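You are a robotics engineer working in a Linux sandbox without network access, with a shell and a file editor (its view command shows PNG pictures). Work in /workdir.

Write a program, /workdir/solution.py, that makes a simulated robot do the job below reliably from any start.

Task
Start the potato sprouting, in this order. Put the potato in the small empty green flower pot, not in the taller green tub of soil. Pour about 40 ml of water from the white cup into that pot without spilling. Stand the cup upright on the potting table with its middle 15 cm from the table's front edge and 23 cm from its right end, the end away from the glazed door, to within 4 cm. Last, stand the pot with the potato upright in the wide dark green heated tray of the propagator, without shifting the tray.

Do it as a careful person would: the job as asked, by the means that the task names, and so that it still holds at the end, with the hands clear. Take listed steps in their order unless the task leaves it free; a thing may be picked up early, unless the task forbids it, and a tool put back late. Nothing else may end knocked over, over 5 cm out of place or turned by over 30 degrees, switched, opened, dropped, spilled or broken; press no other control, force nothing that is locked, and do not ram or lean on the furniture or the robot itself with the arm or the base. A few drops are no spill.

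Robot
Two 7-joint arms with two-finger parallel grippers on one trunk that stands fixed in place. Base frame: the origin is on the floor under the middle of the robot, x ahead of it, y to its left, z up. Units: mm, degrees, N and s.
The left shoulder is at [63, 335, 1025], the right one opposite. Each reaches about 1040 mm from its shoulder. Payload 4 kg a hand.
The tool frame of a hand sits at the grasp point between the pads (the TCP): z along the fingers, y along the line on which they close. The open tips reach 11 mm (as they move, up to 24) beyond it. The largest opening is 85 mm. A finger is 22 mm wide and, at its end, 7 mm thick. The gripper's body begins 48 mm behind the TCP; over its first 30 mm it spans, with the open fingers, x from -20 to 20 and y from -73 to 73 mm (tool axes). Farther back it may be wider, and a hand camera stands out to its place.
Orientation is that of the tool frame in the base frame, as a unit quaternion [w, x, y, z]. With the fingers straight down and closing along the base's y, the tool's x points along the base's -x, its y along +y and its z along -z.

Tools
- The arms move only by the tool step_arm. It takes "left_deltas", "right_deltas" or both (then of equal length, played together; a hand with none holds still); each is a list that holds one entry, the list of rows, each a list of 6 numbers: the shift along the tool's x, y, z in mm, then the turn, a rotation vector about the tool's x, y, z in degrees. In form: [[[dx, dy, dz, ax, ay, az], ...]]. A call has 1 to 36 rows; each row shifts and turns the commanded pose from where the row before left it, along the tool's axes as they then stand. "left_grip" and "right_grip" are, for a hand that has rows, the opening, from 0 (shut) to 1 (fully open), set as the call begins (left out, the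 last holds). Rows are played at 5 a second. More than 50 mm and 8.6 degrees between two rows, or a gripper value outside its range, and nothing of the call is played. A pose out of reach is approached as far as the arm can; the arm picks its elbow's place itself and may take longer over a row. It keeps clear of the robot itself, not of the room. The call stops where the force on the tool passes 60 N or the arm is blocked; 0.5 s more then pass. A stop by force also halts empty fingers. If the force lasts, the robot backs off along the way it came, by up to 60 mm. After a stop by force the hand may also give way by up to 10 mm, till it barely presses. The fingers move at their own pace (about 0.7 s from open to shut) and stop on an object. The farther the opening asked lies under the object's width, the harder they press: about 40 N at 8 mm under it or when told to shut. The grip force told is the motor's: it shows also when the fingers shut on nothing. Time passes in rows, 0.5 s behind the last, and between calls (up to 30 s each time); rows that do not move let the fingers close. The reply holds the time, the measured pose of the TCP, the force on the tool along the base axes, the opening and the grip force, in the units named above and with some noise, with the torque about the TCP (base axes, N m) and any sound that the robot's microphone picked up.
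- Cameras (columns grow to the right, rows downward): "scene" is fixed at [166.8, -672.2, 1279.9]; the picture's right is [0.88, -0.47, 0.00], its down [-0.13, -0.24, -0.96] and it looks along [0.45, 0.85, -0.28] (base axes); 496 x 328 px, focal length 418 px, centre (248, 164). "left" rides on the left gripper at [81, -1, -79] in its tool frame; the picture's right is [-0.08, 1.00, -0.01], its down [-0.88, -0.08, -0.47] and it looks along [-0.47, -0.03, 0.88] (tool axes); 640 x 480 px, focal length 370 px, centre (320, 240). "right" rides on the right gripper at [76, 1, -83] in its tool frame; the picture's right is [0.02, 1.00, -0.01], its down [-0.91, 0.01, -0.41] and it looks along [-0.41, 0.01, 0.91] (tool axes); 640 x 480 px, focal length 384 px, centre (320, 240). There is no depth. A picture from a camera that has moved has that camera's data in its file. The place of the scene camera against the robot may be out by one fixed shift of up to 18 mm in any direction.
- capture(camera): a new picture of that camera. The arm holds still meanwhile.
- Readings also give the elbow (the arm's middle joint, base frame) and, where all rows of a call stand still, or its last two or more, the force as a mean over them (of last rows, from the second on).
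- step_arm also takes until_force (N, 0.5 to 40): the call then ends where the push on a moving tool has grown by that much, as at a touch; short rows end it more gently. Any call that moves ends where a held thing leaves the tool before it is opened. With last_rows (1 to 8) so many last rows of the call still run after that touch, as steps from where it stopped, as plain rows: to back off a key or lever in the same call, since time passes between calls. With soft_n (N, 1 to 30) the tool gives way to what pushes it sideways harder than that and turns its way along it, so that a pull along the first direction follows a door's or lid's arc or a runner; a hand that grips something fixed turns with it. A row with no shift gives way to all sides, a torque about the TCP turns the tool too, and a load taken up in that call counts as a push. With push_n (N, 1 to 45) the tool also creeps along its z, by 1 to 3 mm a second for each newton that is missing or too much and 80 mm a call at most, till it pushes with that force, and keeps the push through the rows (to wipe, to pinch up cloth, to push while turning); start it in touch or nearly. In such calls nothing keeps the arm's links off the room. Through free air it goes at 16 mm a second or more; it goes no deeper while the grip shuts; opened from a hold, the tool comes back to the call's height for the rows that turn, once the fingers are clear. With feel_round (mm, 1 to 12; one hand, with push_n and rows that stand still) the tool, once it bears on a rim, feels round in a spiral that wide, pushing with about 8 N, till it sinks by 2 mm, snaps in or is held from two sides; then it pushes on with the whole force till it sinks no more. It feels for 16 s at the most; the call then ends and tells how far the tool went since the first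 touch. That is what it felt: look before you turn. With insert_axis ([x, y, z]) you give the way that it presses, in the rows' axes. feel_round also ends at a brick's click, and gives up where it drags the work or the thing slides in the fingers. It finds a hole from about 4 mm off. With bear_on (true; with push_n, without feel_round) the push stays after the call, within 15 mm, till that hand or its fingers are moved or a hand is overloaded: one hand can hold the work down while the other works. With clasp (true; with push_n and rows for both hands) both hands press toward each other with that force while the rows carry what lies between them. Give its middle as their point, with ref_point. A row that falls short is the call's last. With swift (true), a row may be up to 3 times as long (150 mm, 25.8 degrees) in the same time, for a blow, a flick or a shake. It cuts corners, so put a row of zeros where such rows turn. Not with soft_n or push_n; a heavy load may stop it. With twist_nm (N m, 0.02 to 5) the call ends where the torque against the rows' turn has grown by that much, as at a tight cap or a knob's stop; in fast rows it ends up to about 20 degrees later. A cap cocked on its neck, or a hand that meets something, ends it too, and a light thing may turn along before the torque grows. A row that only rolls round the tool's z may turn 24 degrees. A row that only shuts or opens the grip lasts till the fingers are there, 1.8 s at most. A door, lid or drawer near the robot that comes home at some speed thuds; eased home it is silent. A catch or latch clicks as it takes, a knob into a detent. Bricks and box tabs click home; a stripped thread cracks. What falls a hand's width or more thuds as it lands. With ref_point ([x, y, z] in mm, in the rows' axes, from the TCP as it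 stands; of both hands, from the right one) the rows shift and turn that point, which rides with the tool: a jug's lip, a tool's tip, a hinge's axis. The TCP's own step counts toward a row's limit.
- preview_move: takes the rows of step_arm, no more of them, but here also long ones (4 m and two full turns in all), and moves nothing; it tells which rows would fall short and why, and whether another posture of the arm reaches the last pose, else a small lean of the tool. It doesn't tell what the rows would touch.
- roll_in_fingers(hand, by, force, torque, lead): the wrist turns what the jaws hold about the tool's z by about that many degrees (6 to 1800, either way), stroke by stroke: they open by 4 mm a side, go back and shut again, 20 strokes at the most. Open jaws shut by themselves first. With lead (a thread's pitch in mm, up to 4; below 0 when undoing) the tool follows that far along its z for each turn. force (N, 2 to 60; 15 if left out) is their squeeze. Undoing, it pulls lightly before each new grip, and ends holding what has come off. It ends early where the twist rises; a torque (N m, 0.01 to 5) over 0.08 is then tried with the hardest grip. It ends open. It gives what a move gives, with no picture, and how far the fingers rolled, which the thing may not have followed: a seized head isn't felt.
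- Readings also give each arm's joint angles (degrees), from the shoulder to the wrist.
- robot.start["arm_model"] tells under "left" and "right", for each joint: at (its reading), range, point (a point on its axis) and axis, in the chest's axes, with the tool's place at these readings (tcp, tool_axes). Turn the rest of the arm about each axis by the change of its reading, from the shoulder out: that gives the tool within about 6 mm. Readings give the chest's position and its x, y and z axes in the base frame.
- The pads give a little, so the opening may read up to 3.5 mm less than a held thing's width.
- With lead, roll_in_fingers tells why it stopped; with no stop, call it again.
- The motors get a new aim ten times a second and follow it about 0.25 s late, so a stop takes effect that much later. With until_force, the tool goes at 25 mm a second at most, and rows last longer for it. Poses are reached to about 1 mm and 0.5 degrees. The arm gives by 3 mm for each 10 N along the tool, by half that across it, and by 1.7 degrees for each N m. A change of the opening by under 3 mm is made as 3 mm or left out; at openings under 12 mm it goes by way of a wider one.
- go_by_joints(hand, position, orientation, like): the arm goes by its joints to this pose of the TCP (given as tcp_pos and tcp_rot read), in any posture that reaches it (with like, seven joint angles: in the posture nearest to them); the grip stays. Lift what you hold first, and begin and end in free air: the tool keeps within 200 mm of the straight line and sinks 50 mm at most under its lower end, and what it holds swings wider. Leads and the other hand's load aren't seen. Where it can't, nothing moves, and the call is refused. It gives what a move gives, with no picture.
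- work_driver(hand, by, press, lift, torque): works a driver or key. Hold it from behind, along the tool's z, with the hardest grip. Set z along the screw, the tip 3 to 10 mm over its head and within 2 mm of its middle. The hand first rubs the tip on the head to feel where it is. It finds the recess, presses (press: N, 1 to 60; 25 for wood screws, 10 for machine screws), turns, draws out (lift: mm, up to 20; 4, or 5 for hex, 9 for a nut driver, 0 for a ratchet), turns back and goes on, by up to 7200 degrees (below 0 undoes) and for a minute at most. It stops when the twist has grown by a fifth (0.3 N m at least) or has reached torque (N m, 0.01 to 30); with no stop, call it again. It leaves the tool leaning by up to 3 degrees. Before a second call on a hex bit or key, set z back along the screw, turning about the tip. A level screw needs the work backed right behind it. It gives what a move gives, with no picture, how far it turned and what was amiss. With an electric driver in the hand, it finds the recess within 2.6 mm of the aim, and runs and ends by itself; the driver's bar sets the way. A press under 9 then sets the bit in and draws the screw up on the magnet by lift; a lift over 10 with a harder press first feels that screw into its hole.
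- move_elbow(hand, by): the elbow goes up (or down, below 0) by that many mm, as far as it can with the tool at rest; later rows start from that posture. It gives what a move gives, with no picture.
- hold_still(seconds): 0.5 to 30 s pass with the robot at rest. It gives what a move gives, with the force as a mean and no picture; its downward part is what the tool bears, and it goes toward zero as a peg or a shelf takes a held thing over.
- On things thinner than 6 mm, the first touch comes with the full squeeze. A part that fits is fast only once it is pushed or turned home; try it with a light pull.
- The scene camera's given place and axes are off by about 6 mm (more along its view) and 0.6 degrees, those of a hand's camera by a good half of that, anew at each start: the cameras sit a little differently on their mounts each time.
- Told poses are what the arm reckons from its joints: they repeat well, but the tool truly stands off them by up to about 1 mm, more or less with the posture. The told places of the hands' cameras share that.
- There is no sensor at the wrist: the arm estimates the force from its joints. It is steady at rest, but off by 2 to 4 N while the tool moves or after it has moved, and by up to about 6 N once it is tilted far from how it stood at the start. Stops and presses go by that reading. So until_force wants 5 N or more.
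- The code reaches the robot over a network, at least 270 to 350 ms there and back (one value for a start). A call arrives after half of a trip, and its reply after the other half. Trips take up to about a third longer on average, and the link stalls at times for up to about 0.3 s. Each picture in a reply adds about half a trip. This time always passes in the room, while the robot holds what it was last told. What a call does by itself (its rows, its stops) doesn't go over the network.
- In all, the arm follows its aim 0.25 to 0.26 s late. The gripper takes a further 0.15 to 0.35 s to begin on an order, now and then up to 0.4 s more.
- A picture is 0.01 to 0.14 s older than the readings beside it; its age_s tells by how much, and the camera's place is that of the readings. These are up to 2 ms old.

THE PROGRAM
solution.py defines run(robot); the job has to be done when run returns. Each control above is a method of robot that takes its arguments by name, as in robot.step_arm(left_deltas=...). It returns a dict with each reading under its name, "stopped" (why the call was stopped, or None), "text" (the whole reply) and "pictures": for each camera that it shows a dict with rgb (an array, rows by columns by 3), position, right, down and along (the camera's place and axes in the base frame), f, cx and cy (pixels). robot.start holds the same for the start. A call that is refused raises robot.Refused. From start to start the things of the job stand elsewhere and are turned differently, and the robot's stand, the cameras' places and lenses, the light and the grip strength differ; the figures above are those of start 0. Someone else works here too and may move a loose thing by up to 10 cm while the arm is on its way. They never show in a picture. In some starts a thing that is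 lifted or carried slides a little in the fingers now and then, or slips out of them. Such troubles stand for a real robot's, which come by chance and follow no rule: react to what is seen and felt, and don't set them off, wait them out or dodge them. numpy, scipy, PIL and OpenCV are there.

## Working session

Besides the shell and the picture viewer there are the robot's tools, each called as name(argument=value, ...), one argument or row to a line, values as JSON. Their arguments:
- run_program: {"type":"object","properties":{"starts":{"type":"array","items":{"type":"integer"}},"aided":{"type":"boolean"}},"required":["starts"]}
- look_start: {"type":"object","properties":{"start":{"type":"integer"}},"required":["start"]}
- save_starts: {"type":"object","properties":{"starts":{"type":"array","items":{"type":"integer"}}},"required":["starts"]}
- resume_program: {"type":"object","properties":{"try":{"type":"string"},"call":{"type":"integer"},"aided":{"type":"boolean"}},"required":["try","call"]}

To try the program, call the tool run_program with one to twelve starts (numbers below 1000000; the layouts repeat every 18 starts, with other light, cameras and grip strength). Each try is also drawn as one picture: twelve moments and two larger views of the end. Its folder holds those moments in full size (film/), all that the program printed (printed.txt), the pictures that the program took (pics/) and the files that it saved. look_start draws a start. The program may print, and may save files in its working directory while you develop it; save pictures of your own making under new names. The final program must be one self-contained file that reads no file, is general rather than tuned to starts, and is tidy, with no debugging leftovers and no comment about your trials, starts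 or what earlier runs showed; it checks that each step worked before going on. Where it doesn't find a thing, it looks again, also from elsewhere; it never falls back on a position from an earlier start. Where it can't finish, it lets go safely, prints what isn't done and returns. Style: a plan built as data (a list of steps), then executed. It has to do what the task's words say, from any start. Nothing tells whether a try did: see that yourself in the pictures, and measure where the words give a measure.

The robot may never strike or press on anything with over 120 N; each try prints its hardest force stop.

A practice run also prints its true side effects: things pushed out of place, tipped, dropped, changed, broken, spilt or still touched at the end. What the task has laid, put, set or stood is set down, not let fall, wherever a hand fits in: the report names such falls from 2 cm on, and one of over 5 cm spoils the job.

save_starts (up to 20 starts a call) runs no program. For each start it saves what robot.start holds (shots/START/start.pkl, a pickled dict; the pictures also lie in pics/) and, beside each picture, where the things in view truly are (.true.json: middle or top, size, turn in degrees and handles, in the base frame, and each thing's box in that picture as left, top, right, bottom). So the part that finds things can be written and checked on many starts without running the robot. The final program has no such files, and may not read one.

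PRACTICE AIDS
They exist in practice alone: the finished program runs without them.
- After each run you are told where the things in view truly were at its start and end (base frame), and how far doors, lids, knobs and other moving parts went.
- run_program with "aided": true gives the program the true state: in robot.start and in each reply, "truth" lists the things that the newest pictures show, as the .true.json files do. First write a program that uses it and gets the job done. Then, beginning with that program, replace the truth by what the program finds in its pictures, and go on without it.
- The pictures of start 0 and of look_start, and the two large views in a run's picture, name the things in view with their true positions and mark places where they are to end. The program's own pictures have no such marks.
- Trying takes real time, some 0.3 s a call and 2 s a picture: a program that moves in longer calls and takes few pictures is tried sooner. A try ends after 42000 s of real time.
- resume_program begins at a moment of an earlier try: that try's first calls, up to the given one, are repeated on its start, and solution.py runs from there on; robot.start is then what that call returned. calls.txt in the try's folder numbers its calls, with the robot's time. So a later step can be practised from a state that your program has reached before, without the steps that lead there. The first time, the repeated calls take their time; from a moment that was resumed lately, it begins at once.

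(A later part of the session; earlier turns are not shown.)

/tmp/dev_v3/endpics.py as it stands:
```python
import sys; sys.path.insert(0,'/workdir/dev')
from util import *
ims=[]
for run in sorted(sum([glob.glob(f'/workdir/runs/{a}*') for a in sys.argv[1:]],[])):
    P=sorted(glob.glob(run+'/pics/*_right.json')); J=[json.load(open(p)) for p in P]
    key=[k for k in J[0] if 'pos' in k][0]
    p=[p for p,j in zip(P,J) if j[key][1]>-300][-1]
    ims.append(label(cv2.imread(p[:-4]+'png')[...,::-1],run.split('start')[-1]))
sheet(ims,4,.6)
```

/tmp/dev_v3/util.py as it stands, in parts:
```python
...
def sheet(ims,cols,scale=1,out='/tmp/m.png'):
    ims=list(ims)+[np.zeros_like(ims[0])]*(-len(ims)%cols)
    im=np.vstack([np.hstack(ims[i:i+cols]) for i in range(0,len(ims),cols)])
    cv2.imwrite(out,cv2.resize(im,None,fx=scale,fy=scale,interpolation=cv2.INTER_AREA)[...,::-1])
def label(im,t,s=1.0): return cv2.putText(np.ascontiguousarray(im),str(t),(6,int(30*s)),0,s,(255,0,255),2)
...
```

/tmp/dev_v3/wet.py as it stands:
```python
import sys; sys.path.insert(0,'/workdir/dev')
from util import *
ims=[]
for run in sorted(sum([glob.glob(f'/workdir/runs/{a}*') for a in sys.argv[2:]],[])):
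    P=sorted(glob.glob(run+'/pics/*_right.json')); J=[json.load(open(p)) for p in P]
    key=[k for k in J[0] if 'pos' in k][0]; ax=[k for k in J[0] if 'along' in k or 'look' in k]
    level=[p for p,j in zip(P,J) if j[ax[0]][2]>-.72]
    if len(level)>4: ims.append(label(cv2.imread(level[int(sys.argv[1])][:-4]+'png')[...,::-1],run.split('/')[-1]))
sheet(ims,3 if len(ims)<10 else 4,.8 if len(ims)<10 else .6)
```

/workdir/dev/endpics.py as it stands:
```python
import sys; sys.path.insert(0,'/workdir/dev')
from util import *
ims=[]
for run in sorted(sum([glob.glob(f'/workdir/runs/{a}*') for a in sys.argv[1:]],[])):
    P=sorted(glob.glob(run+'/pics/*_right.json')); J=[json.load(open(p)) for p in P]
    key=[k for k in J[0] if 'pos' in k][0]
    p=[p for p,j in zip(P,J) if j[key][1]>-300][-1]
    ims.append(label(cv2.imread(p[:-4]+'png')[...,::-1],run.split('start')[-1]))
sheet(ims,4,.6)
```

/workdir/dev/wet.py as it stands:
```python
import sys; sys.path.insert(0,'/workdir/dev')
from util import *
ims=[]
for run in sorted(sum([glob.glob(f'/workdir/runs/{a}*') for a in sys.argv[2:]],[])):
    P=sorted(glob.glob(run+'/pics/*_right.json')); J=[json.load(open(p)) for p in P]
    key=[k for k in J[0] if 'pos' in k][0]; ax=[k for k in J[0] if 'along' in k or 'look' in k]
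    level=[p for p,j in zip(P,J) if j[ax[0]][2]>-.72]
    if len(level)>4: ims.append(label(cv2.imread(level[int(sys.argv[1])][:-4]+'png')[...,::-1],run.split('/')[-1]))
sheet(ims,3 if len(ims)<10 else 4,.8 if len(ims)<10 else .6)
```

```bash
cd /workdir && cmp solution.py /tmp/solution_v4.py && echo same && python dev/endpics.py 068 && cp /tmp/m.png /tmp/m_end.png && python dev/wet.py -1 068 && cp /tmp/m.png /tmp/m_wet.png && ls -la /tmp/m_end.png /tmp/m_wet.png && ls
```

```text
same
-rw-r--r-- 1 agent agent 1747059 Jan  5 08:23 /tmp/m_end.png
-rw-r--r-- 1 agent agent 2232162 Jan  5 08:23 /tmp/m_wet.png
dev
pics
runs
shots
solution.py
start0
```

View /tmp/m_end.png

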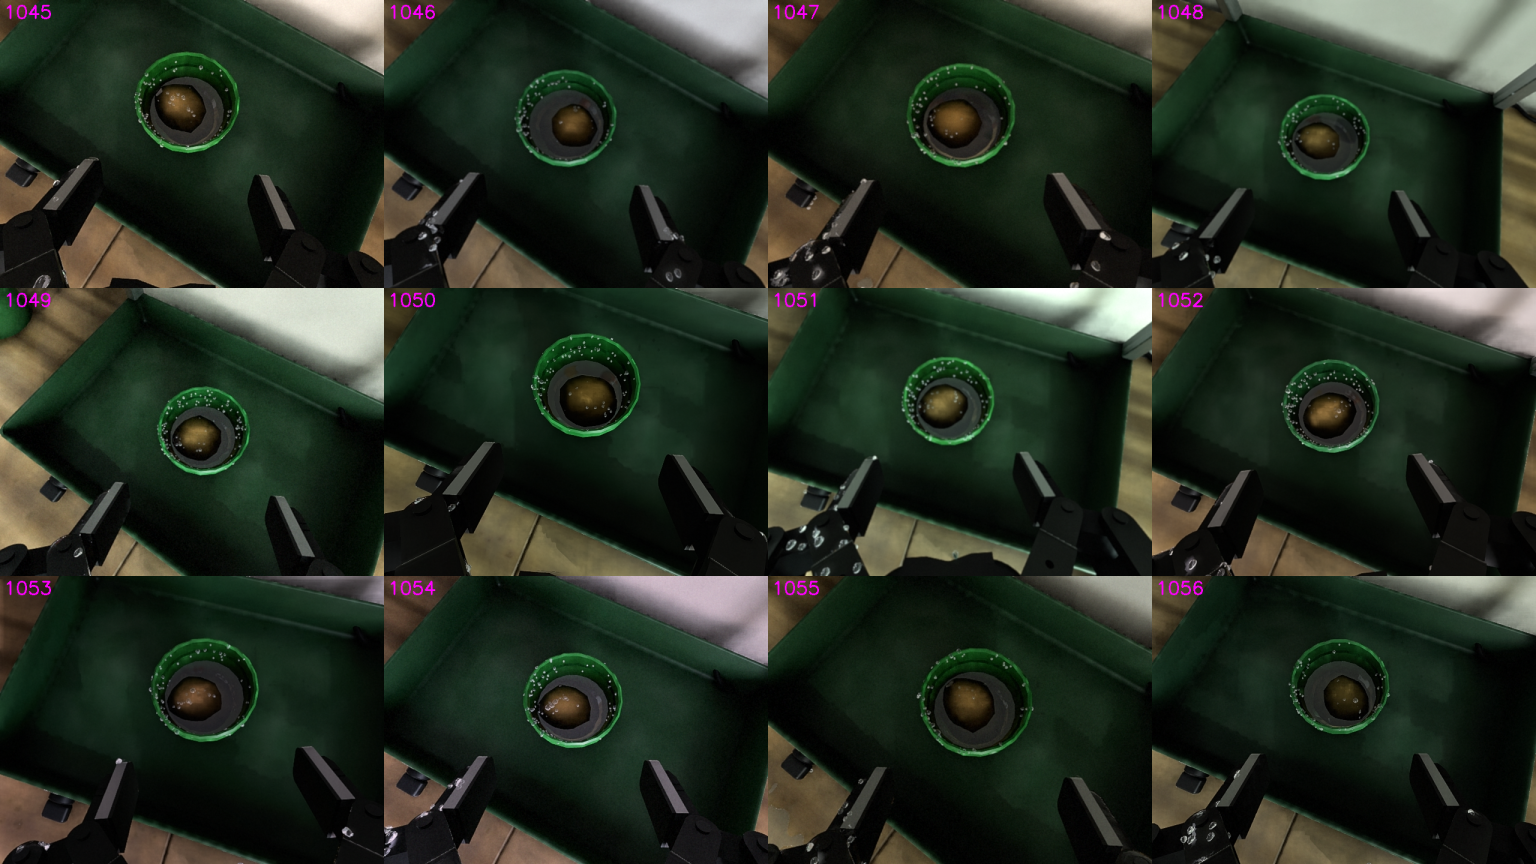

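View /tmp/m_wet.png

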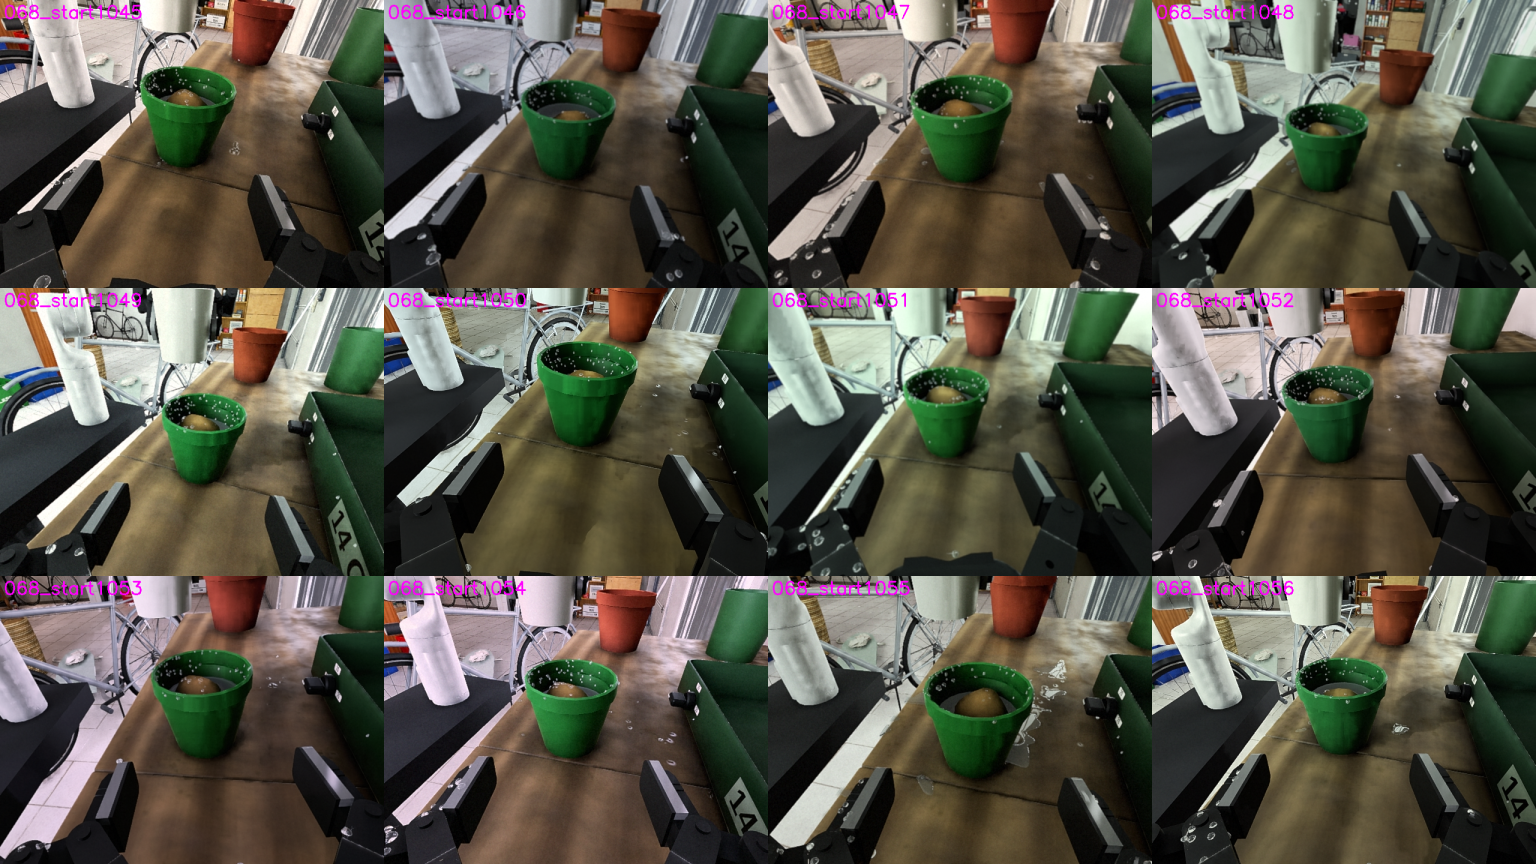

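```bash
cd /workdir && ls runs | grep '^068' ; d=$(ls -d runs/068*1055*); echo $d; ls $d $d/pics $d/film; cat $d/printed.txt; cat dev/wet.py; cat $d/calls.txt | cut -c1-170 | head -150
```

```text
068_start1045
068_start1046
068_start1047
068_start1048
068_start1049
068_start1050
068_start1051
068_start1052
068_start1053
068_start1054
068_start1055
068_start1056
runs/068_start1055
runs/068_start1055:
calls.txt
film
film.png
pics
printed.txt
solution.py

runs/068_start1055/film:
00_0s.png
01_20s.png
02_39s.png
03_55s.png
04_76s.png
05_96s.png
06_129s.png
07_154s.png
08_185s.png
09_222s.png
10_264s.png
11_303s.png

runs/068_start1055/pics:
000_left.json
000_left.png
000_right.json
000_right.png
000_scene.json
000_scene.png
003_right.json
003_right.png
006_left.json
006_left.png
008_left.json
008_left.png
010_left.json
010_left.png
013_left.json
013_left.png
015_left.json
015_left.png
018_left.json
018_left.png
023_left.json
023_left.png
026_left.json
026_left.png
028_left.json
028_left.png
031_left.json
031_left.png
034_left.json
034_left.png
038_left.json
038_left.png
043_left.json
043_left.png
049_left.json
049_left.png
050_left.json
050_left.png
055_left.json
055_left.png
058_left.json
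058_left.png
060_left.json
060_left.png
063_left.json
063_left.png
065_left.json
065_left.png
068_left.json
068_left.png
073_right.json
073_right.png
075_right.json
075_right.png
077_right.json
077_right.png
081_right.json
081_right.png
083_left.json
083_left.png
084_left.json
084_left.png
094_left.json
094_left.png
095_left.json
095_left.png
096_right.json
096_right.png
098_right.json
098_right.png
100_right.json
100_right.png
107_right.json
107_right.png
109_right.json
109_right.png
114_right.json
114_right.png
116_right.json
116_right.png
118_right.json
118_right.png
119_right.json
119_right.png
125_right.json
125_right.png
126_right.json
126_right.png
128_right.json
128_right.png
131_right.json
131_right.png
135_right.json
135_right.png
138_right.json
138_right.png
140_right.json
140_right.png
143_right.json
143_right.png
148_left.json
148_left.png
154_left.json
154_left.png
157_left.json
157_left.png
163_right.json
163_right.png
165_right.json
165_right.png
168_right.json
168_right.png
170_right.json
170_right.png
173_right.json
173_right.png
177_right.json
177_right.png
182_right.json
182_right.png
183_right.json
183_right.png
185_right.json
185_right.png
188_right.json
188_right.png
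192_right.json
192_right.png
194_right.json
194_right.png
196_right.json
196_right.png
200_right.json
200_right.png
201_right.json
201_right.png
203_right.json
203_right.png
204_right.json
204_right.png
Done: find the table's front right corner
Done: measure the table's height
Done: find the things on the table
Done: put the potato in the pot
Done: bring the cup to the pot
Done: steady the pot
Poured: 42 ml, by the level in the cup.
Done: pour the water into the pot
Done: let go of the pot
Done: stand the cup at its place
Done: stand the pot in the tray
Done: see that the cup is still at its place
import sys; sys.path.insert(0,'/workdir/dev')
from util import *
ims=[]
for run in sorted(sum([glob.glob(f'/workdir/runs/{a}*') for a in sys.argv[2:]],[])):
    P=sorted(glob.glob(run+'/pics/*_right.json')); J=[json.load(open(p)) for p in P]
    key=[k for k in J[0] if 'pos' in k][0]; ax=[k for k in J[0] if 'along' in k or 'look' in k]
    level=[p for p,j in zip(P,J) if j[ax[0]][2]>-.72]
    if len(level)>4: ims.append(label(cv2.imread(level[int(sys.argv[1])][:-4]+'png')[...,::-1],run.split('/')[-1]))
sheet(ims,3 if len(ims)<10 else 4,.8 if len(ims)<10 else .6)
1 6.2 s step_arm
2 6.6 s capture
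3 13.5 s step_arm
4 13.8 s capture
5 16.2 s step_arm
6 16.5 s capture
7 18.1 s step_arm
8 18.4 s capture
9 20.2 s step_arm
10 20.5 s capture
11 23.7 s step_arm
12 24.1 s capture
13 26.8 s step_arm
14 27.2 s capture
15 32.6 s step_arm
16 33.3 s preview_move
17 36.8 s step_arm
18 37.2 s capture
19 39.2 s step_arm
20 39.6 s capture
21 41.6 s step_arm
22 42.0 s capture
23 44.5 s step_arm
24 44.8 s capture
25 46.9 s step_arm
26 48.6 s step_arm
27 49.0 s capture
28 49.7 s preview_move
29 54.5 s step_arm
30 54.9 s capture
31 57.0 s step_arm
32 62.9 s step_arm
33 63.3 s capture
34 65.4 s step_arm
35 67.7 s step_arm
36 69.9 s step_arm
37 71.7 s step_arm
38 72.1 s capture
39 73.0 s capture
40 75.6 s step_arm
41 76.2 s preview_move
42 79.3 s step_arm
43 79.7 s capture
44 81.8 s step_arm
45 82.1 s capture
46 84.2 s step_arm
47 84.7 s capture
48 87.5 s step_arm
49 87.8 s capture
50 89.6 s step_arm
51 90.0 s capture
52 96.3 s step_arm
53 96.7 s capture
54 98.8 s step_arm
55 99.4 s preview_move
56 103.9 s step_arm
57 104.3 s capture
58 106.3 s step_arm
59 106.7 s capture
60 108.7 s step_arm
61 109.0 s capture
62 111.7 s step_arm
63 113.8 s step_arm
64 114.1 s capture
65 115.4 s step_arm
66 115.8 s capture
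67 116.4 s capture
68 119.3 s step_arm
69 124.0 s step_arm
70 129.3 s step_arm
71 131.2 s hold_still
72 136.0 s step_arm
73 138.7 s step_arm
74 139.0 s capture
75 139.6 s capture
76 140.2 s capture
77 142.8 s hold_still
78 143.1 s capture
79 145.7 s hold_still
80 146.0 s capture
81 147.9 s step_arm
82 150.7 s step_arm
83 152.9 s step_arm
84 154.3 s hold_still
85 154.7 s capture
86 157.2 s hold_still
87 157.5 s capture
88 160.0 s step_arm
89 161.9 s step_arm
90 163.8 s step_arm
91 164.2 s capture
92 166.7 s hold_still
93 167.0 s capture
94 169.5 s hold_still
95 170.0 s capture
96 170.5 s capture
97 172.3 s step_arm
98 175.2 s step_arm
99 176.8 s step_arm
100 178.2 s hold_still
101 178.6 s capture
102 179.1 s capture
103 181.6 s hold_still
104 182.0 s capture
105 184.5 s hold_still
106 184.9 s capture
107 187.8 s step_arm
108 190.1 s step_arm
109 191.4 s hold_still
110 191.8 s capture
111 194.3 s hold_still
112 194.7 s capture
113 197.2 s hold_still
114 197.6 s capture
115 200.4 s step_arm
116 202.9 s step_arm
117 203.2 s capture
118 208.7 s step_arm
119 209.3 s preview_move
120 217.1 s step_arm
121 217.4 s capture
122 219.5 s step_arm
123 222.4 s step_arm
124 224.1 s step_arm
125 225.5 s hold_still
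126 225.8 s capture
127 228.9 s step_arm
128 231.5 s step_arm
129 231.9 s capture
130 237.2 s step_arm
131 239.8 s step_arm
132 240.4 s preview_move
133 245.2 s step_arm
134 245.6 s capture
135 248.4 s step_arm
136 248.7 s capture
137 250.7 s step_arm
138 251.1 s capture
139 253.5 s step_arm
140 253.9 s capture
141 255.9 s step_arm
142 257.6 s step_arm
143 258.0 s capture
144 258.7 s preview_move
145 264.4 s step_arm
146 264.9 s capture
147 266.4 s step_arm
148 269.2 s step_arm
149 270.9 s step_arm
150 272.2 s hold_still
```

```bash
cd /workdir && wc -l solution.py dev/p*.py && cat dev/make.sh && cat dev/p3_job.py | head -420
```

```text
  1316 solution.py
   528 dev/p1_vision.py
   140 dev/p2_arm.py
   648 dev/p3_job.py
     7 dev/pics.py
    12 dev/pourinfo.py
    48 dev/pourtest.py
  2699 total
#!/bin/sh
cd /workdir; cat dev/p1_vision.py dev/p2_arm.py dev/p3_job.py > solution.py
[ "$1" = final ] || cat dev/debug.py >> solution.py
python -c "import solution" && rm -rf __pycache__


# ---------------------------------------------------------------- the bench

BENCH_HEIGHT = 900.0   # a first guess, from which the cameras measure the true height
LOOSE = (POTATO, POT, CUP)
LOOKOUTS = ((480, 200, 18), (480, -50, 18), (440, -160, -25), (400, 60, 0))   # x, y, heading for the left hand


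class Bench:
    """What is known of the table and the things on it, and how to look and move among them."""

    def __init__(self, arms):
        self.arms, self.height, self.corner_view, self.corner, self.things = arms, BENCH_HEIGHT, None, None, {}
        self.water = []   # the ml in the cup, each time it was gauged
        self.pours = 0

    def standing(self):
        """The kinds of the known things that are in neither hand."""
        return [kind for kind in self.things if not any(arm.load and arm.load.kind is kind for arm in self.arms)]

    def obstacles(self, ignoring):
        fittings = [Thing(kind, self.things[TRAY].pose) for kind in FITTINGS if TRAY in self.things]
        hands = [body for arm in self.arms if arm not in ignoring for body in arm.bodies()]
        return [self.things[kind] for kind in self.standing() if kind not in (*ignoring, TRAY)] + fittings + hands

    def clearance(self, arm, poses, opening=None, ignoring=()):
        """The least room that the hand and its load have at any of these poses, up to 30 mm."""
        hand = hand_points(opening or arm.opening)
        room = min(30.0, 3 * (min(pose.outer(hand)[:, 2].min() for pose in poses) - self.height))
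        if arm.load:
            hand = np.vstack([hand, arm.load.points])
        points = np.vstack([pose.outer(hand) for pose in poses])
        for thing in self.obstacles([arm, *ignoring]):
            close = ((points > thing.points.min(0) - 30) & (points < thing.points.max(0) + 30)).all(1)
            if close.any():
                room = min(room, thing.gap(points[close]))
        return room

    def route(self, arm, goal):
        """The lowest way to a pose that keeps clear of things."""
        start, ways = arm.aim, []
        swings_round = np.linalg.norm(turn_vector(start.axes.T @ goal.axes)) > 90
        for rise in (None, 0, 25, 48, 75, 105, 140):
            top = max(start.at[2], goal.at[2]) + (rise or 0)
            first, last = (pose if rise is None else pose.shifted((top - pose.at[2]) * UP) for pose in (start, goal))
            ways.append([first, arm.halfway(first, last), last, goal] if swings_round else [first, last, goal])
        rooms = [self.clearance(arm, [start, *subdivide(start, way, 15, 10)]) for way in ways]
        enough = min(max(rooms) - 2, 16 if arm.load else 28)
        return next(way for way, room in zip(ways, rooms) if room >= enough)

    def travel(self, arm, goal):
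        mm, degrees = (15, 4) if arm.load else (35, 8)
        arm.move(*self.route(arm, goal), mm=mm, degrees=degrees)
        arm.raise_elbow()

    def easiest(self, arm, options):
        """Of (cost, way) pairs, the cheapest way that the arm can get to and follow."""
        for _, way in sorted(options, key=lambda option: option[0])[:12]:
            if arm.can_follow(self.route(arm, way[0]) + way[1:]):
                return way
        raise Setback(f"the {arm.side} arm has no clear way there")

    def look(self, arm):
        """A view from this hand with its load left out; a load that has slid is found afresh."""
        view = arm.view()
        if arm.load:
            held = arm.carried()
            seen = fit(held, [view], [12, 12, 12, 0, 0, 0, 0])
            if seen.match > 0.6 and np.linalg.norm(seen.at - held.at) > 1.5 * held.kind.slack:
                arm.hold(fit(seen, [view], [6, 6, 6, 3, 3, 3, 0]))
            view.cover(arm.carried().points)
        return view

    def candidates(self, view, kind, near, within):
        poses = guesses(view, kind, np.r_[near[:2], self.height], within)
        return [pose for pose in poses if self.corner.inner(pose.at)[:2].min() > 0]

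    def notice(self, view, kind, within):
        """Tell whether the view shows this thing within so far of its last place, and note where."""
        last, thing = self.things.get(kind), None
        if last:
            thing = best_of(view, kind, [last.pose], last)
        if within and not (thing and thing.match > 0.85):
            poses = self.candidates(view, kind, (last or view.tool).at, within)
            thing = best_of(view, kind, poses + [thing.pose] if thing else poses, last)
        if thing:
            self.things[kind] = thing
        return thing is not None

    def still_there(self, view, thing):
        return self.notice(view, thing.kind, 0) and apart(self.things[thing.kind].at, thing.at) < 8

    def sees(self, arm, kind, within=130):
        """Look for a thing from where the hand is, and keep track of the loose things round it."""
        view = self.look(arm)
        for other in self.standing():
            if other is not kind and other in LOOSE and view.shows(self.things[other].points) > 0.8:
                self.notice(view, other, 130)
        return self.notice(view, kind, within)

    def lookouts(self, arm):
        """Poses from which a hand overlooks the table; a cup or pot in it stays upright."""
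        lean = hand_angles(arm.aim)[1] if arm.load and arm.load.kind is not POTATO else 37
        return [hand_pose([x, y * arm.outward, self.height + 300], heading * arm.outward, lean)
                for x, y, heading in LOOKOUTS]

    def search(self, arm, kind):
        last = self.things.get(kind, arm.aim)
        for pose in sorted(self.lookouts(arm), key=lambda pose: apart(pose.at, last.at)):
            self.travel(arm, pose)
            if self.sees(arm, kind, within=440):
                return
        raise Setback(f"the {kind.name} is nowhere to be seen on the table")

    def find(self, arm, kind):
        if not self.sees(arm, kind):
            self.search(arm, kind)
        return self.things[kind]

    def close_in(self, arm, kind, pose_for):
        """Bring the hand to the pose that goes with a thing, until it sees the thing still there."""
        for _ in range(5):
            expected = self.things[kind]
            self.travel(arm, pose_for(self, arm, expected))
            if not self.sees(arm, kind):
                self.search(arm, kind)
            elif apart(self.things[kind].at, expected.at) < 12:
                return self.things[kind]
        raise Setback(f"the {kind.name} is not where it seemed to be")


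def crowding(room):
    """The cost of having only so much room."""
    return ((30 - room) / 16) ** 4


# ---------------------------------------------------------------- looking round

def rest(bench, arm):
    """Wait high over the arm's own end of the table."""
    bench.travel(arm, hand_pose([470, 410 * arm.outward, bench.height + 320], 0, 15))


def limber_up(bench, arm):
    if abs(arm.reading("joint angles")[2]) > 70 and not arm.load:
        rest(bench, arm)
        arm.unwind()


def view_corner(bench, arm):
    """Keep a view of the table's front right corner."""
    rest(bench, arm)
    for pose in [arm.aim.shifted(by) for by in ([0, 0, 0], [30, 100, 0], [-70, -40, 0])]:
        bench.travel(arm, pose)
        bench.corner_view = arm.view()
        bench.corner = table_corner(bench.corner_view, bench.height)
        if bench.corner:
            return


def corner_seen(bench, arm):
    return bench.corner is not None


def over_pot(bench, arm, pot):
    heading = heading_of(pot.at - arm.shoulder)
    return hand_pose(pot.at + 150 * UP - 35 * towards(heading), heading, 25)


def measure_height(bench, arm):
    """Find how high the table is from two close views of the pot, side by side."""
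    bench.search(arm, POT)
    pot = bench.close_in(arm, POT, over_pot)
    middle, views = arm.aim, []
    for side in (-50, 50):
        bench.travel(arm, middle.shifted(side * middle.axes[:, 1]))
        views.append(arm.view())
    pot = fit(pot, views, [30, 30, 60, 0, 0, 0, 0.2])
    if pot.match < 0.7 or abs(pot.at[2] - BENCH_HEIGHT) > 30:
        raise Setback("the two views of the pot do not agree")
    bench.height, bench.things = pot.at[2], {POT: pot}
    bench.corner = table_corner(bench.corner_view, bench.height) or bench.corner


def height_known(bench, arm):
    return bench.height != BENCH_HEIGHT and bench.corner.at[2] == bench.height


def survey(bench, arm):
    """Look over the table from one place after another, until all that the job needs is found."""
    views, middle = [], bench.things[POT].at + [80, 100, 0]
    for pose in bench.lookouts(arm):
        bench.travel(arm, pose)
        views.append(arm.view())
        if len(views) < 2:
            continue
        for kind in (POTATO, CUP, TRAY, CLAY_POT, TUB):
            seen = [best_of(view, kind, bench.candidates(view, kind, middle, 360)) for view in views]
            rated = [(likeness(view, it) * view.shows(it.points), it) for view, it in zip(views, seen) if it]
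            if rated:
                bench.things[kind] = max(rated, key=lambda pair: pair[0])[1]
        if all_found(bench, arm):
            return


def all_found(bench, arm):
    return all(kind in bench.things for kind in (*LOOSE, TRAY))


# ---------------------------------------------------------------- taking and standing things

@dataclass
class Hold:
    """How to grip a kind of thing: at which share of its height, how far beyond the TCP, and the best leans."""
    share: float
    beyond: float
    width: float
    leans: tuple
    opening: float = FULLY_OPEN

    def pose(self, thing, heading, lean):
        return backed(hand_pose(thing.on_axis(self.share), heading, lean), self.beyond)


HOLDS = {POTATO: Hold(0.5, 16, 51, (27, 15, 40, -15, 0), opening=74),
         CUP: Hold(0.48, 10, 63, (50, 44)),
         POT: Hold(0.61, 9, 74, (42, 34, 26))}
STAND_OFF = 80.0


def approach_to(bench, arm, thing):
    """The pose from which the hand best goes straight in on a thing."""
    hold, options = HOLDS[thing.kind], []
    for askew, lean in product(range(0, 360, 15), hold.leans):
        grasp = hold.pose(thing, heading_of(thing.pose.axes[:, 0]) + askew, lean)
        way = [backed(grasp, STAND_OFF), backed(grasp, 30), grasp]
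        cost = max(map(arm.strain, way)) + 0.3 * hold.leans.index(lean)
        if thing.kind is POTATO:
            cost += 4 * np.sin(np.radians(askew)) ** 2
        else:
            cost += (arm.bearing(grasp)[1] / 90) ** 2
        room = bench.clearance(arm, way, hold.opening, ignoring=[thing.kind]) if cost < 8 else 0
        if room > 2:
            options.append((cost + crowding(room), way))
    return bench.easiest(arm, options)[0]


def seize(bench, arm, kind, hold, approach):
    """Go in on a thing with an eye on it, and shut the fingers on it."""
    limber_up(bench, arm)
    arm.grip(hold.opening)
    thing = bench.close_in(arm, kind, approach)
    for short in (40, 0):
        grasp = hold.pose(thing, *hand_angles(arm.aim))
        arm.move(backed(grasp, short + 25), backed(grasp, short))
        if not bench.still_there(arm.view(), thing):
            raise Setback(f"the {kind.name} is not in front of the fingers")
        thing = bench.things[kind]
    arm.squeeze(hold.width * thing.size)
    if not arm.squeezing:
        raise Setback(f"the fingers did not get hold of the {kind.name}")
    bench.notice(arm.view(), kind, 0)


def take(bench, arm, kind):
    """Grip a thing and lift it a little, unless the hand has it already."""
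    if not arm.load:
        seize(bench, arm, kind, HOLDS[kind], approach_to)
        if kind is not CUP:   # the full squeeze would press the tapered cup upward
            arm.grip(arm.opening - 14)
        arm.hold(bench.things[kind])
        arm.move(arm.aim.shifted(20 * UP), mm=6)
        bench.look(arm)


def has_hold(bench, arm):
    return arm.squeezing


def upright_at(arm, foot, heading):
    """The hand's pose that has its load upright with its foot at a point."""
    axes = hand_pose(foot, heading, hand_angles(arm.aim)[1]).axes
    axes = swing(axes @ arm.load.pose.axes[:, 2], UP) @ axes
    return Pose(foot - axes @ arm.load.pose.at, axes)


def draw_back(bench, arm):
    """Open an empty hand and take it away from the things on the table."""
    if not arm.load:
        arm.grip(FULLY_OPEN)
        if arm.aim.at[2] < bench.height + 130:
            arm.move(backed(arm.aim, STAND_OFF + 10))


def load_stands(bench, arm, foot):
    """Whether the load rests upright, with the hand not pressing on it."""
    arm.call("hold_still", seconds=0.5)
    pressing = arm.reading("mean force")[2] > 12
    bench.look(arm)
    return not pressing and arm.carried().pose.tilt < 7 and abs(arm.carried().at[2] - foot[2]) < 7


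def touch_down(bench, arm, foot):
    """Lower the load from just above a point until it stands there; the fingers stay shut."""
    heading = hand_angles(arm.aim)[0]
    bench.look(arm)
    for _ in range(3):
        pose = upright_at(arm, foot, heading)
        arm.move(pose.shifted(10 * UP), mm=5)
        arm.lower_onto(pose)
        if load_stands(bench, arm, foot):
            break
    bench.things[arm.load.kind], arm.load = replace(arm.load, pose=Pose(foot)), None


def is_still(arm, pot):
    """Whether nothing stirs in the pot for some seconds."""
    views = [arm.view()]
    for _ in range(2):
        arm.call("hold_still", seconds=1.5)
        views.append(arm.view())
        if stirring(*views[-2:], pot) > 0.016:
            return False
    return True


def calms_down(arm, pot):
    return any(is_still(arm, pot) for _ in range(5))


def ease_off(arm):
    """Press lightly down and slacken the grip, so that the pot seats itself; then part the fingers a little."""
    arm.lower_onto(arm.aim)
    for wider in (0.5, 4):
        arm.grip(arm.opening + wider)
    arm.call("hold_still", seconds=0.5)


def let_go(bench, arm):
    """Leave the pot to stand alone once its water is still: sloshing walks so light a pot off its place.

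    Water that goes on sloshing comes to rest while the pot is held just clear of what it stood on.
    """
    for _ in range(4 if arm.squeezing else 0):
        pot = bench.things[POT]
        if not arm.load:
            if calms_down(arm, pot):
                ease_off(arm)
                if is_still(arm, pot):
                    break
                arm.squeeze(HOLDS[POT].width * pot.size)
            arm.hold(pot)
            arm.move(arm.aim.shifted(10 * UP), mm=2)
        calms_down(arm, arm.carried())
        touch_down(bench, arm, pot.at)
    draw_back(bench, arm)


def above_place(bench, arm, foot):
    """The best pose from which to stand the load at a point and draw the hand back."""
    options = []
    for heading in range(-90, 91, 15):
        pose = upright_at(arm, foot, heading)
        way = [pose.shifted(20 * UP), pose, backed(pose, STAND_OFF + 10)]
        room = bench.clearance(arm, way[:2], FULLY_OPEN)
        options.append((max(map(arm.strain, way)) + (arm.bearing(pose)[1] / 90) ** 2 + crowding(room), way))
    return bench.easiest(arm, options)[0]


def set_down(bench, arm, foot):
    """Carry the load to above a point, lower it until it stands, and let go."""
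    release = let_go if arm.load.kind is POT else draw_back
    if np.linalg.norm(arm.carried().at - foot) > 25:
        bench.travel(arm, above_place(bench, arm, foot))
    touch_down(bench, arm, foot)
    release(bench, arm)


def cup_place(bench):
    return bench.corner.outer([CUP_FROM_FRONT, CUP_FROM_RIGHT, 0])


def tray_floor(bench):
    return bench.things[TRAY].at + 4 * UP


def stand(bench, arm, place):
    set_down(bench, arm, place(bench))


def stands_at(bench, arm, kind, place, within):
    return not arm.load and apart(bench.find(arm, kind).at, place(bench)) < within


def keep_at(bench, arm, kind, place, within):
    """Put a thing back if it has been moved from its place."""
    if not stands_at(bench, arm, kind, place, within):
        take(bench, arm, kind)
        stand(bench, arm, place)


# ---------------------------------------------------------------- potting

def in_mouth(arm, pot, heading):
    """The upright hand's pose that has the potato in the pot's mouth and the fingertips level with the rim."""
    hand = hand_pose(np.zeros(3), heading, 0)
    potato, tips = hand.outer(arm.load.on_axis(0.5)), hand.outer(hand_points(arm.opening))[:, 2].min()
    return hand.shifted(pot.on_axis(1) - [potato[0], potato[1], tips])


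def above_mouth(bench, arm, pot):
    options = []
    for heading in range(-120, 91, 15):
        pose = in_mouth(arm, pot, heading)
        way = [pose.shifted(50 * UP), pose]
        room = bench.clearance(arm, way, ignoring=[POT])
        options.append((arm.strain(pose) + (arm.bearing(pose)[1] / 90) ** 2 + crowding(room), way))
    return bench.easiest(arm, options)[0]
```

```bash
cd /workdir && sed -n 420,650p dev/p3_job.py; python - <<'E'
import sys; sys.path.insert(0,'/workdir/dev')
from util import *
d='/workdir/runs/068_start1055/pics/'
names=['081_right','096_right','098_right','100_right','107_right','109_right','114_right','118_right','125_right','131_right','140_right','143_right']
sheet([label(cv2.imread(d+n+'.png')[...,::-1],n) for n in names],4,.7)
E
```

```text
def put_in_pot(bench, arm):
    """Lower the potato as far as the fingers fit into the pot, and slacken them until it slides out.

    Having been gripped at a lean, it now slopes, and so does not jam halfway down.
    """
    pot = bench.close_in(arm, POT, above_mouth)
    pose = in_mouth(arm, pot, hand_angles(arm.aim)[0])
    arm.move(pose.shifted(30 * UP), pose.shifted(20 * UP), mm=8)
    arm.play([pose.shifted(-14 * UP)], 1.2, 2.0, until_force=6)
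    if arm.aim.at[2] > pose.at[2] + 3 or not bench.still_there(bench.look(arm), pot):
        arm.move(pose.shifted(50 * UP), mm=5)
        raise Setback("the potato is not in the pot's mouth")
    bench.things[POTATO], arm.load, width = replace(arm.load, pose=pot.pose), None, arm.opening
    for wider in (0.7, 2.5, 5, 8):
        arm.grip(width + wider)
        arm.grip(width - 8)
        if not arm.squeezing:
            break
        arm.move(arm.aim.shifted(UP))
    arm.move(pose.shifted(60 * UP), mm=10)


def potted(bench, arm):
    """Look down into the pot for the potato."""
    if arm.load:
        return False
    pot = bench.close_in(arm, POT, over_pot)
    if not holds_potato(arm.view(), pot):
        return False
    bench.things.pop(POTATO, None)
    return True


def potted_in_tray(bench, arm):
    return stands_at(bench, arm, POT, tray_floor, 60) and holds_potato(arm.view(), bench.things[POT])


# ---------------------------------------------------------------- pouring

# The pot is light and skitters when water runs into it, so one hand steadies it from the side, lying
# nearly level. The headings of the two hands are set against the direction in which the cup is tipped.
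STEADYING = Hold(0.63, 9, 74, (80,))
STEADYING_HEADING, POURING_HEADING = 102.0, -48.0
LIP_SHORT = 17.0   # of the pot's middle, so that the water does not splash off the potato's top
READY_TILT = 15.0  # with which the cup comes to the pot and leaves it
MENISCUS = 3.0     # the further tilt that it takes to make water run over the lip
CRAMPED = 8.0      # the cost from which a place is no good for pouring


def pouring_pose(arm, pot, direction, tilt):
    """The hand's pose that has the cup tipped in a direction, with its lip low over the pot's mouth."""
    cup, ahead = arm.load, towards(direction)
    upright = upright_at(arm, -cup.radius * ahead - cup.height * UP, direction + POURING_HEADING)
    rise = min(6 + pot.radius / np.tan(np.radians(tilt + 4)), cup.height + 25)
    return Pose(pot.on_axis(1) - LIP_SHORT * ahead + rise * UP, turn(tilt * np.cross(UP, ahead))) @ upright


def pouring_way(arm, pot, direction):
    """From holding the cup upright beside the pot, where the camera sees into both, to tipping it far."""
    aside = upright_at(arm, pot.on_axis(1) + 25 * UP + 95 * towards(direction + 120), direction - 75)
    return [aside] + [pouring_pose(arm, pot, direction, tilt) for tilt in (READY_TILT, 35, 55, 80)]


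def steadying_way(pot, direction):
    grasp = STEADYING.pose(pot, direction + STEADYING_HEADING, STEADYING.leans[0])
    return [backed(grasp, STAND_OFF), grasp]


def pouring_directions(bench, pourer, pot):
    """The directions of tipping, each after its cost to both arms, with the cheapest first."""
    def cost(direction):
        ways = {pourer: pouring_way(pourer, pot, direction), pourer.other: steadying_way(pot, direction)}
        return sum(max(map(arm.strain, way)) + crowding(bench.clearance(arm, way, ignoring=[POT, arm.other]))
                   for arm, way in ways.items())

    return sorted((cost(direction), direction) for direction in range(-40, 21, 4))


def beside_pot(bench, arm, pot):
    return pouring_way(arm, pot, pouring_directions(bench, arm, pot)[0][1])[0]


def level_with_pot(bench, arm, pot):
    directions = pouring_directions(bench, arm.other, pot)
    return bench.easiest(arm, [(cost, steadying_way(pot, to)) for cost, to in directions if cost < CRAMPED])[0]


def before_tray(bench):
    return bench.things[TRAY].pose.outer([-262, 0, 0])


def bring_cup(bench, arm):
    bench.close_in(arm, POT, beside_pot)


def make_room(bench, arm):
    """Move the pot into the open if it stands where the two hands cannot both get at it."""
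    if arm.load or pouring_directions(bench, arm.other, bench.things[POT])[0][0] >= CRAMPED:
        take(bench, arm, POT)
        stand(bench, arm, before_tray)


def steady(bench, arm):
    seize(bench, arm, POT, STEADYING, level_with_pot)


def pot_stands_free(bench, arm):
    return not arm.squeezing and bench.find(arm, POT) is not None


def pour(bench, arm):
    """Tip the cup until it can keep no more than should stay in it; gauge it before and after."""
    if not arm.other.squeezing:
        draw_back(bench, arm.other)
        steady(bench, arm.other)
    pot, direction = bench.things[POT], hand_angles(arm.other.aim)[0] - STEADYING_HEADING

    def tip(first, last, rows):
        shares = (1 - np.cos(np.linspace(0, np.pi, rows + 1))) / 2
        arm.move(*[pouring_pose(arm, pot, direction, first + share * (last - first)) for share in shares],
                 mm=20, degrees=8)

    def read_gauge():
        arm.move(pouring_way(arm, pot, direction)[0], mm=10)
        bench.look(arm)
        ml, cup = gauge(arm.view(), arm.carried())
        if cup.pose.tilt > 2.5:
            arm.hold(cup)
        return ml

    bench.travel(arm, pouring_way(arm, pot, direction)[0])
    ml = read_gauge()
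    if not ml:
        raise Setback("no water is to be seen in the cup")
    bench.water.append(ml)
    if not arm.other.squeezing:
        raise Setback("the pot is no longer held")
    if not watered(bench, arm):
        brink = tilt_that_leaves(ml, arm.load) - 5
        steepest = tilt_that_leaves(bench.water[0] - WATER_ML, arm.load) + MENISCUS + 1.5 * bench.pours
        bench.pours += 1
        arm.move(pouring_pose(arm, pot, direction, READY_TILT), mm=10)
        tip(READY_TILT, brink, 18)
        tip(brink, steepest, int(steepest - brink))
        arm.call("hold_still", seconds=1.0)
        tip(steepest, READY_TILT, 18)
        bench.water.append(read_gauge())
        print(f"Poured: {bench.water[0] - bench.water[-1]:.0f} ml, by the level in the cup.")


def watered(bench, arm):
    return bool(bench.water) and bench.water[0] - bench.water[-1] > WATER_ML - 5


# ---------------------------------------------------------------- the plan

@dataclass
class Step:
    """Actions, and the check that they worked; each is a function of bench and arm, with further arguments."""
    title: str
    hand: str
    actions: list
    check: tuple
    then_rest: bool = False


WATER_ML, CUP_FROM_FRONT, CUP_FROM_RIGHT = 40.0, 150.0, 230.0
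ATTEMPTS = 6

PLAN = [
    Step("find the table's front right corner", "right", [(view_corner,)], (corner_seen,), then_rest=True),
    Step("measure the table's height", "left", [(measure_height,)], (height_known,)),
    Step("find the things on the table", "left", [(survey,)], (all_found,)),
    Step("put the potato in the pot", "left", [(take, POTATO), (put_in_pot,)], (potted,)),
    Step("bring the cup to the pot", "left", [(take, CUP), (bring_cup,)], (has_hold,)),
    Step("steady the pot", "right", [(make_room,), (steady,)], (has_hold,)),
    Step("pour the water into the pot", "left", [(take, CUP), (pour,)], (watered,)),
    Step("let go of the pot", "right", [(let_go,)], (pot_stands_free,), then_rest=True),
    Step("stand the cup at its place", "left", [(take, CUP), (stand, cup_place)], (stands_at, CUP, cup_place, 12),
         then_rest=True),
    Step("stand the pot in the tray", "right", [(take, POT), (stand, tray_floor)], (potted_in_tray,), then_rest=True),
    Step("see that the cup is still at its place", "right", [(keep_at, CUP, cup_place, 25)],
         (stands_at, CUP, cup_place, 25), then_rest=True),
]


def attempt(bench, arm, *actions):
    """Do some actions and give the last one's result; after a setback, free the hand and give None."""
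    try:
        return [action(bench, arm, *arguments) for action, *arguments in actions][-1]
    except Setback as setback:
        print(f"Setback: {setback}.")
        with suppress(Setback):
            draw_back(bench, arm)
        return None


def carry_out(step, bench, arm):
    for _ in range(ATTEMPTS):
        attempt(bench, arm, *step.actions)
        if attempt(bench, arm, step.check):
            if step.then_rest:
                attempt(bench, arm, (rest,))
            return True
    return False


def give_up(bench):
    """Take the hands out of the way, after putting back whatever they still carry."""
    for arm in sorted(bench.arms, key=lambda arm: arm.load is not None):
        if arm.load:
            attempt(bench, arm, (set_down, bench.things[arm.load.kind].at))
        if not arm.load:
            attempt(bench, arm, (draw_back,), (rest,))


def run(robot):
    readings = dict(robot.start)
    left, right = Arm(robot, "left", readings), Arm(robot, "right", readings)
    left.other, right.other = right, left
    bench = Bench([left, right])
    for number, step in enumerate(PLAN):
        if not carry_out(step, bench, left if step.hand == "left" else right):
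            give_up(bench)
            print("Not done:", "; ".join(later.title for later in PLAN[number:]))
            return
        print("Done:", step.title)
```

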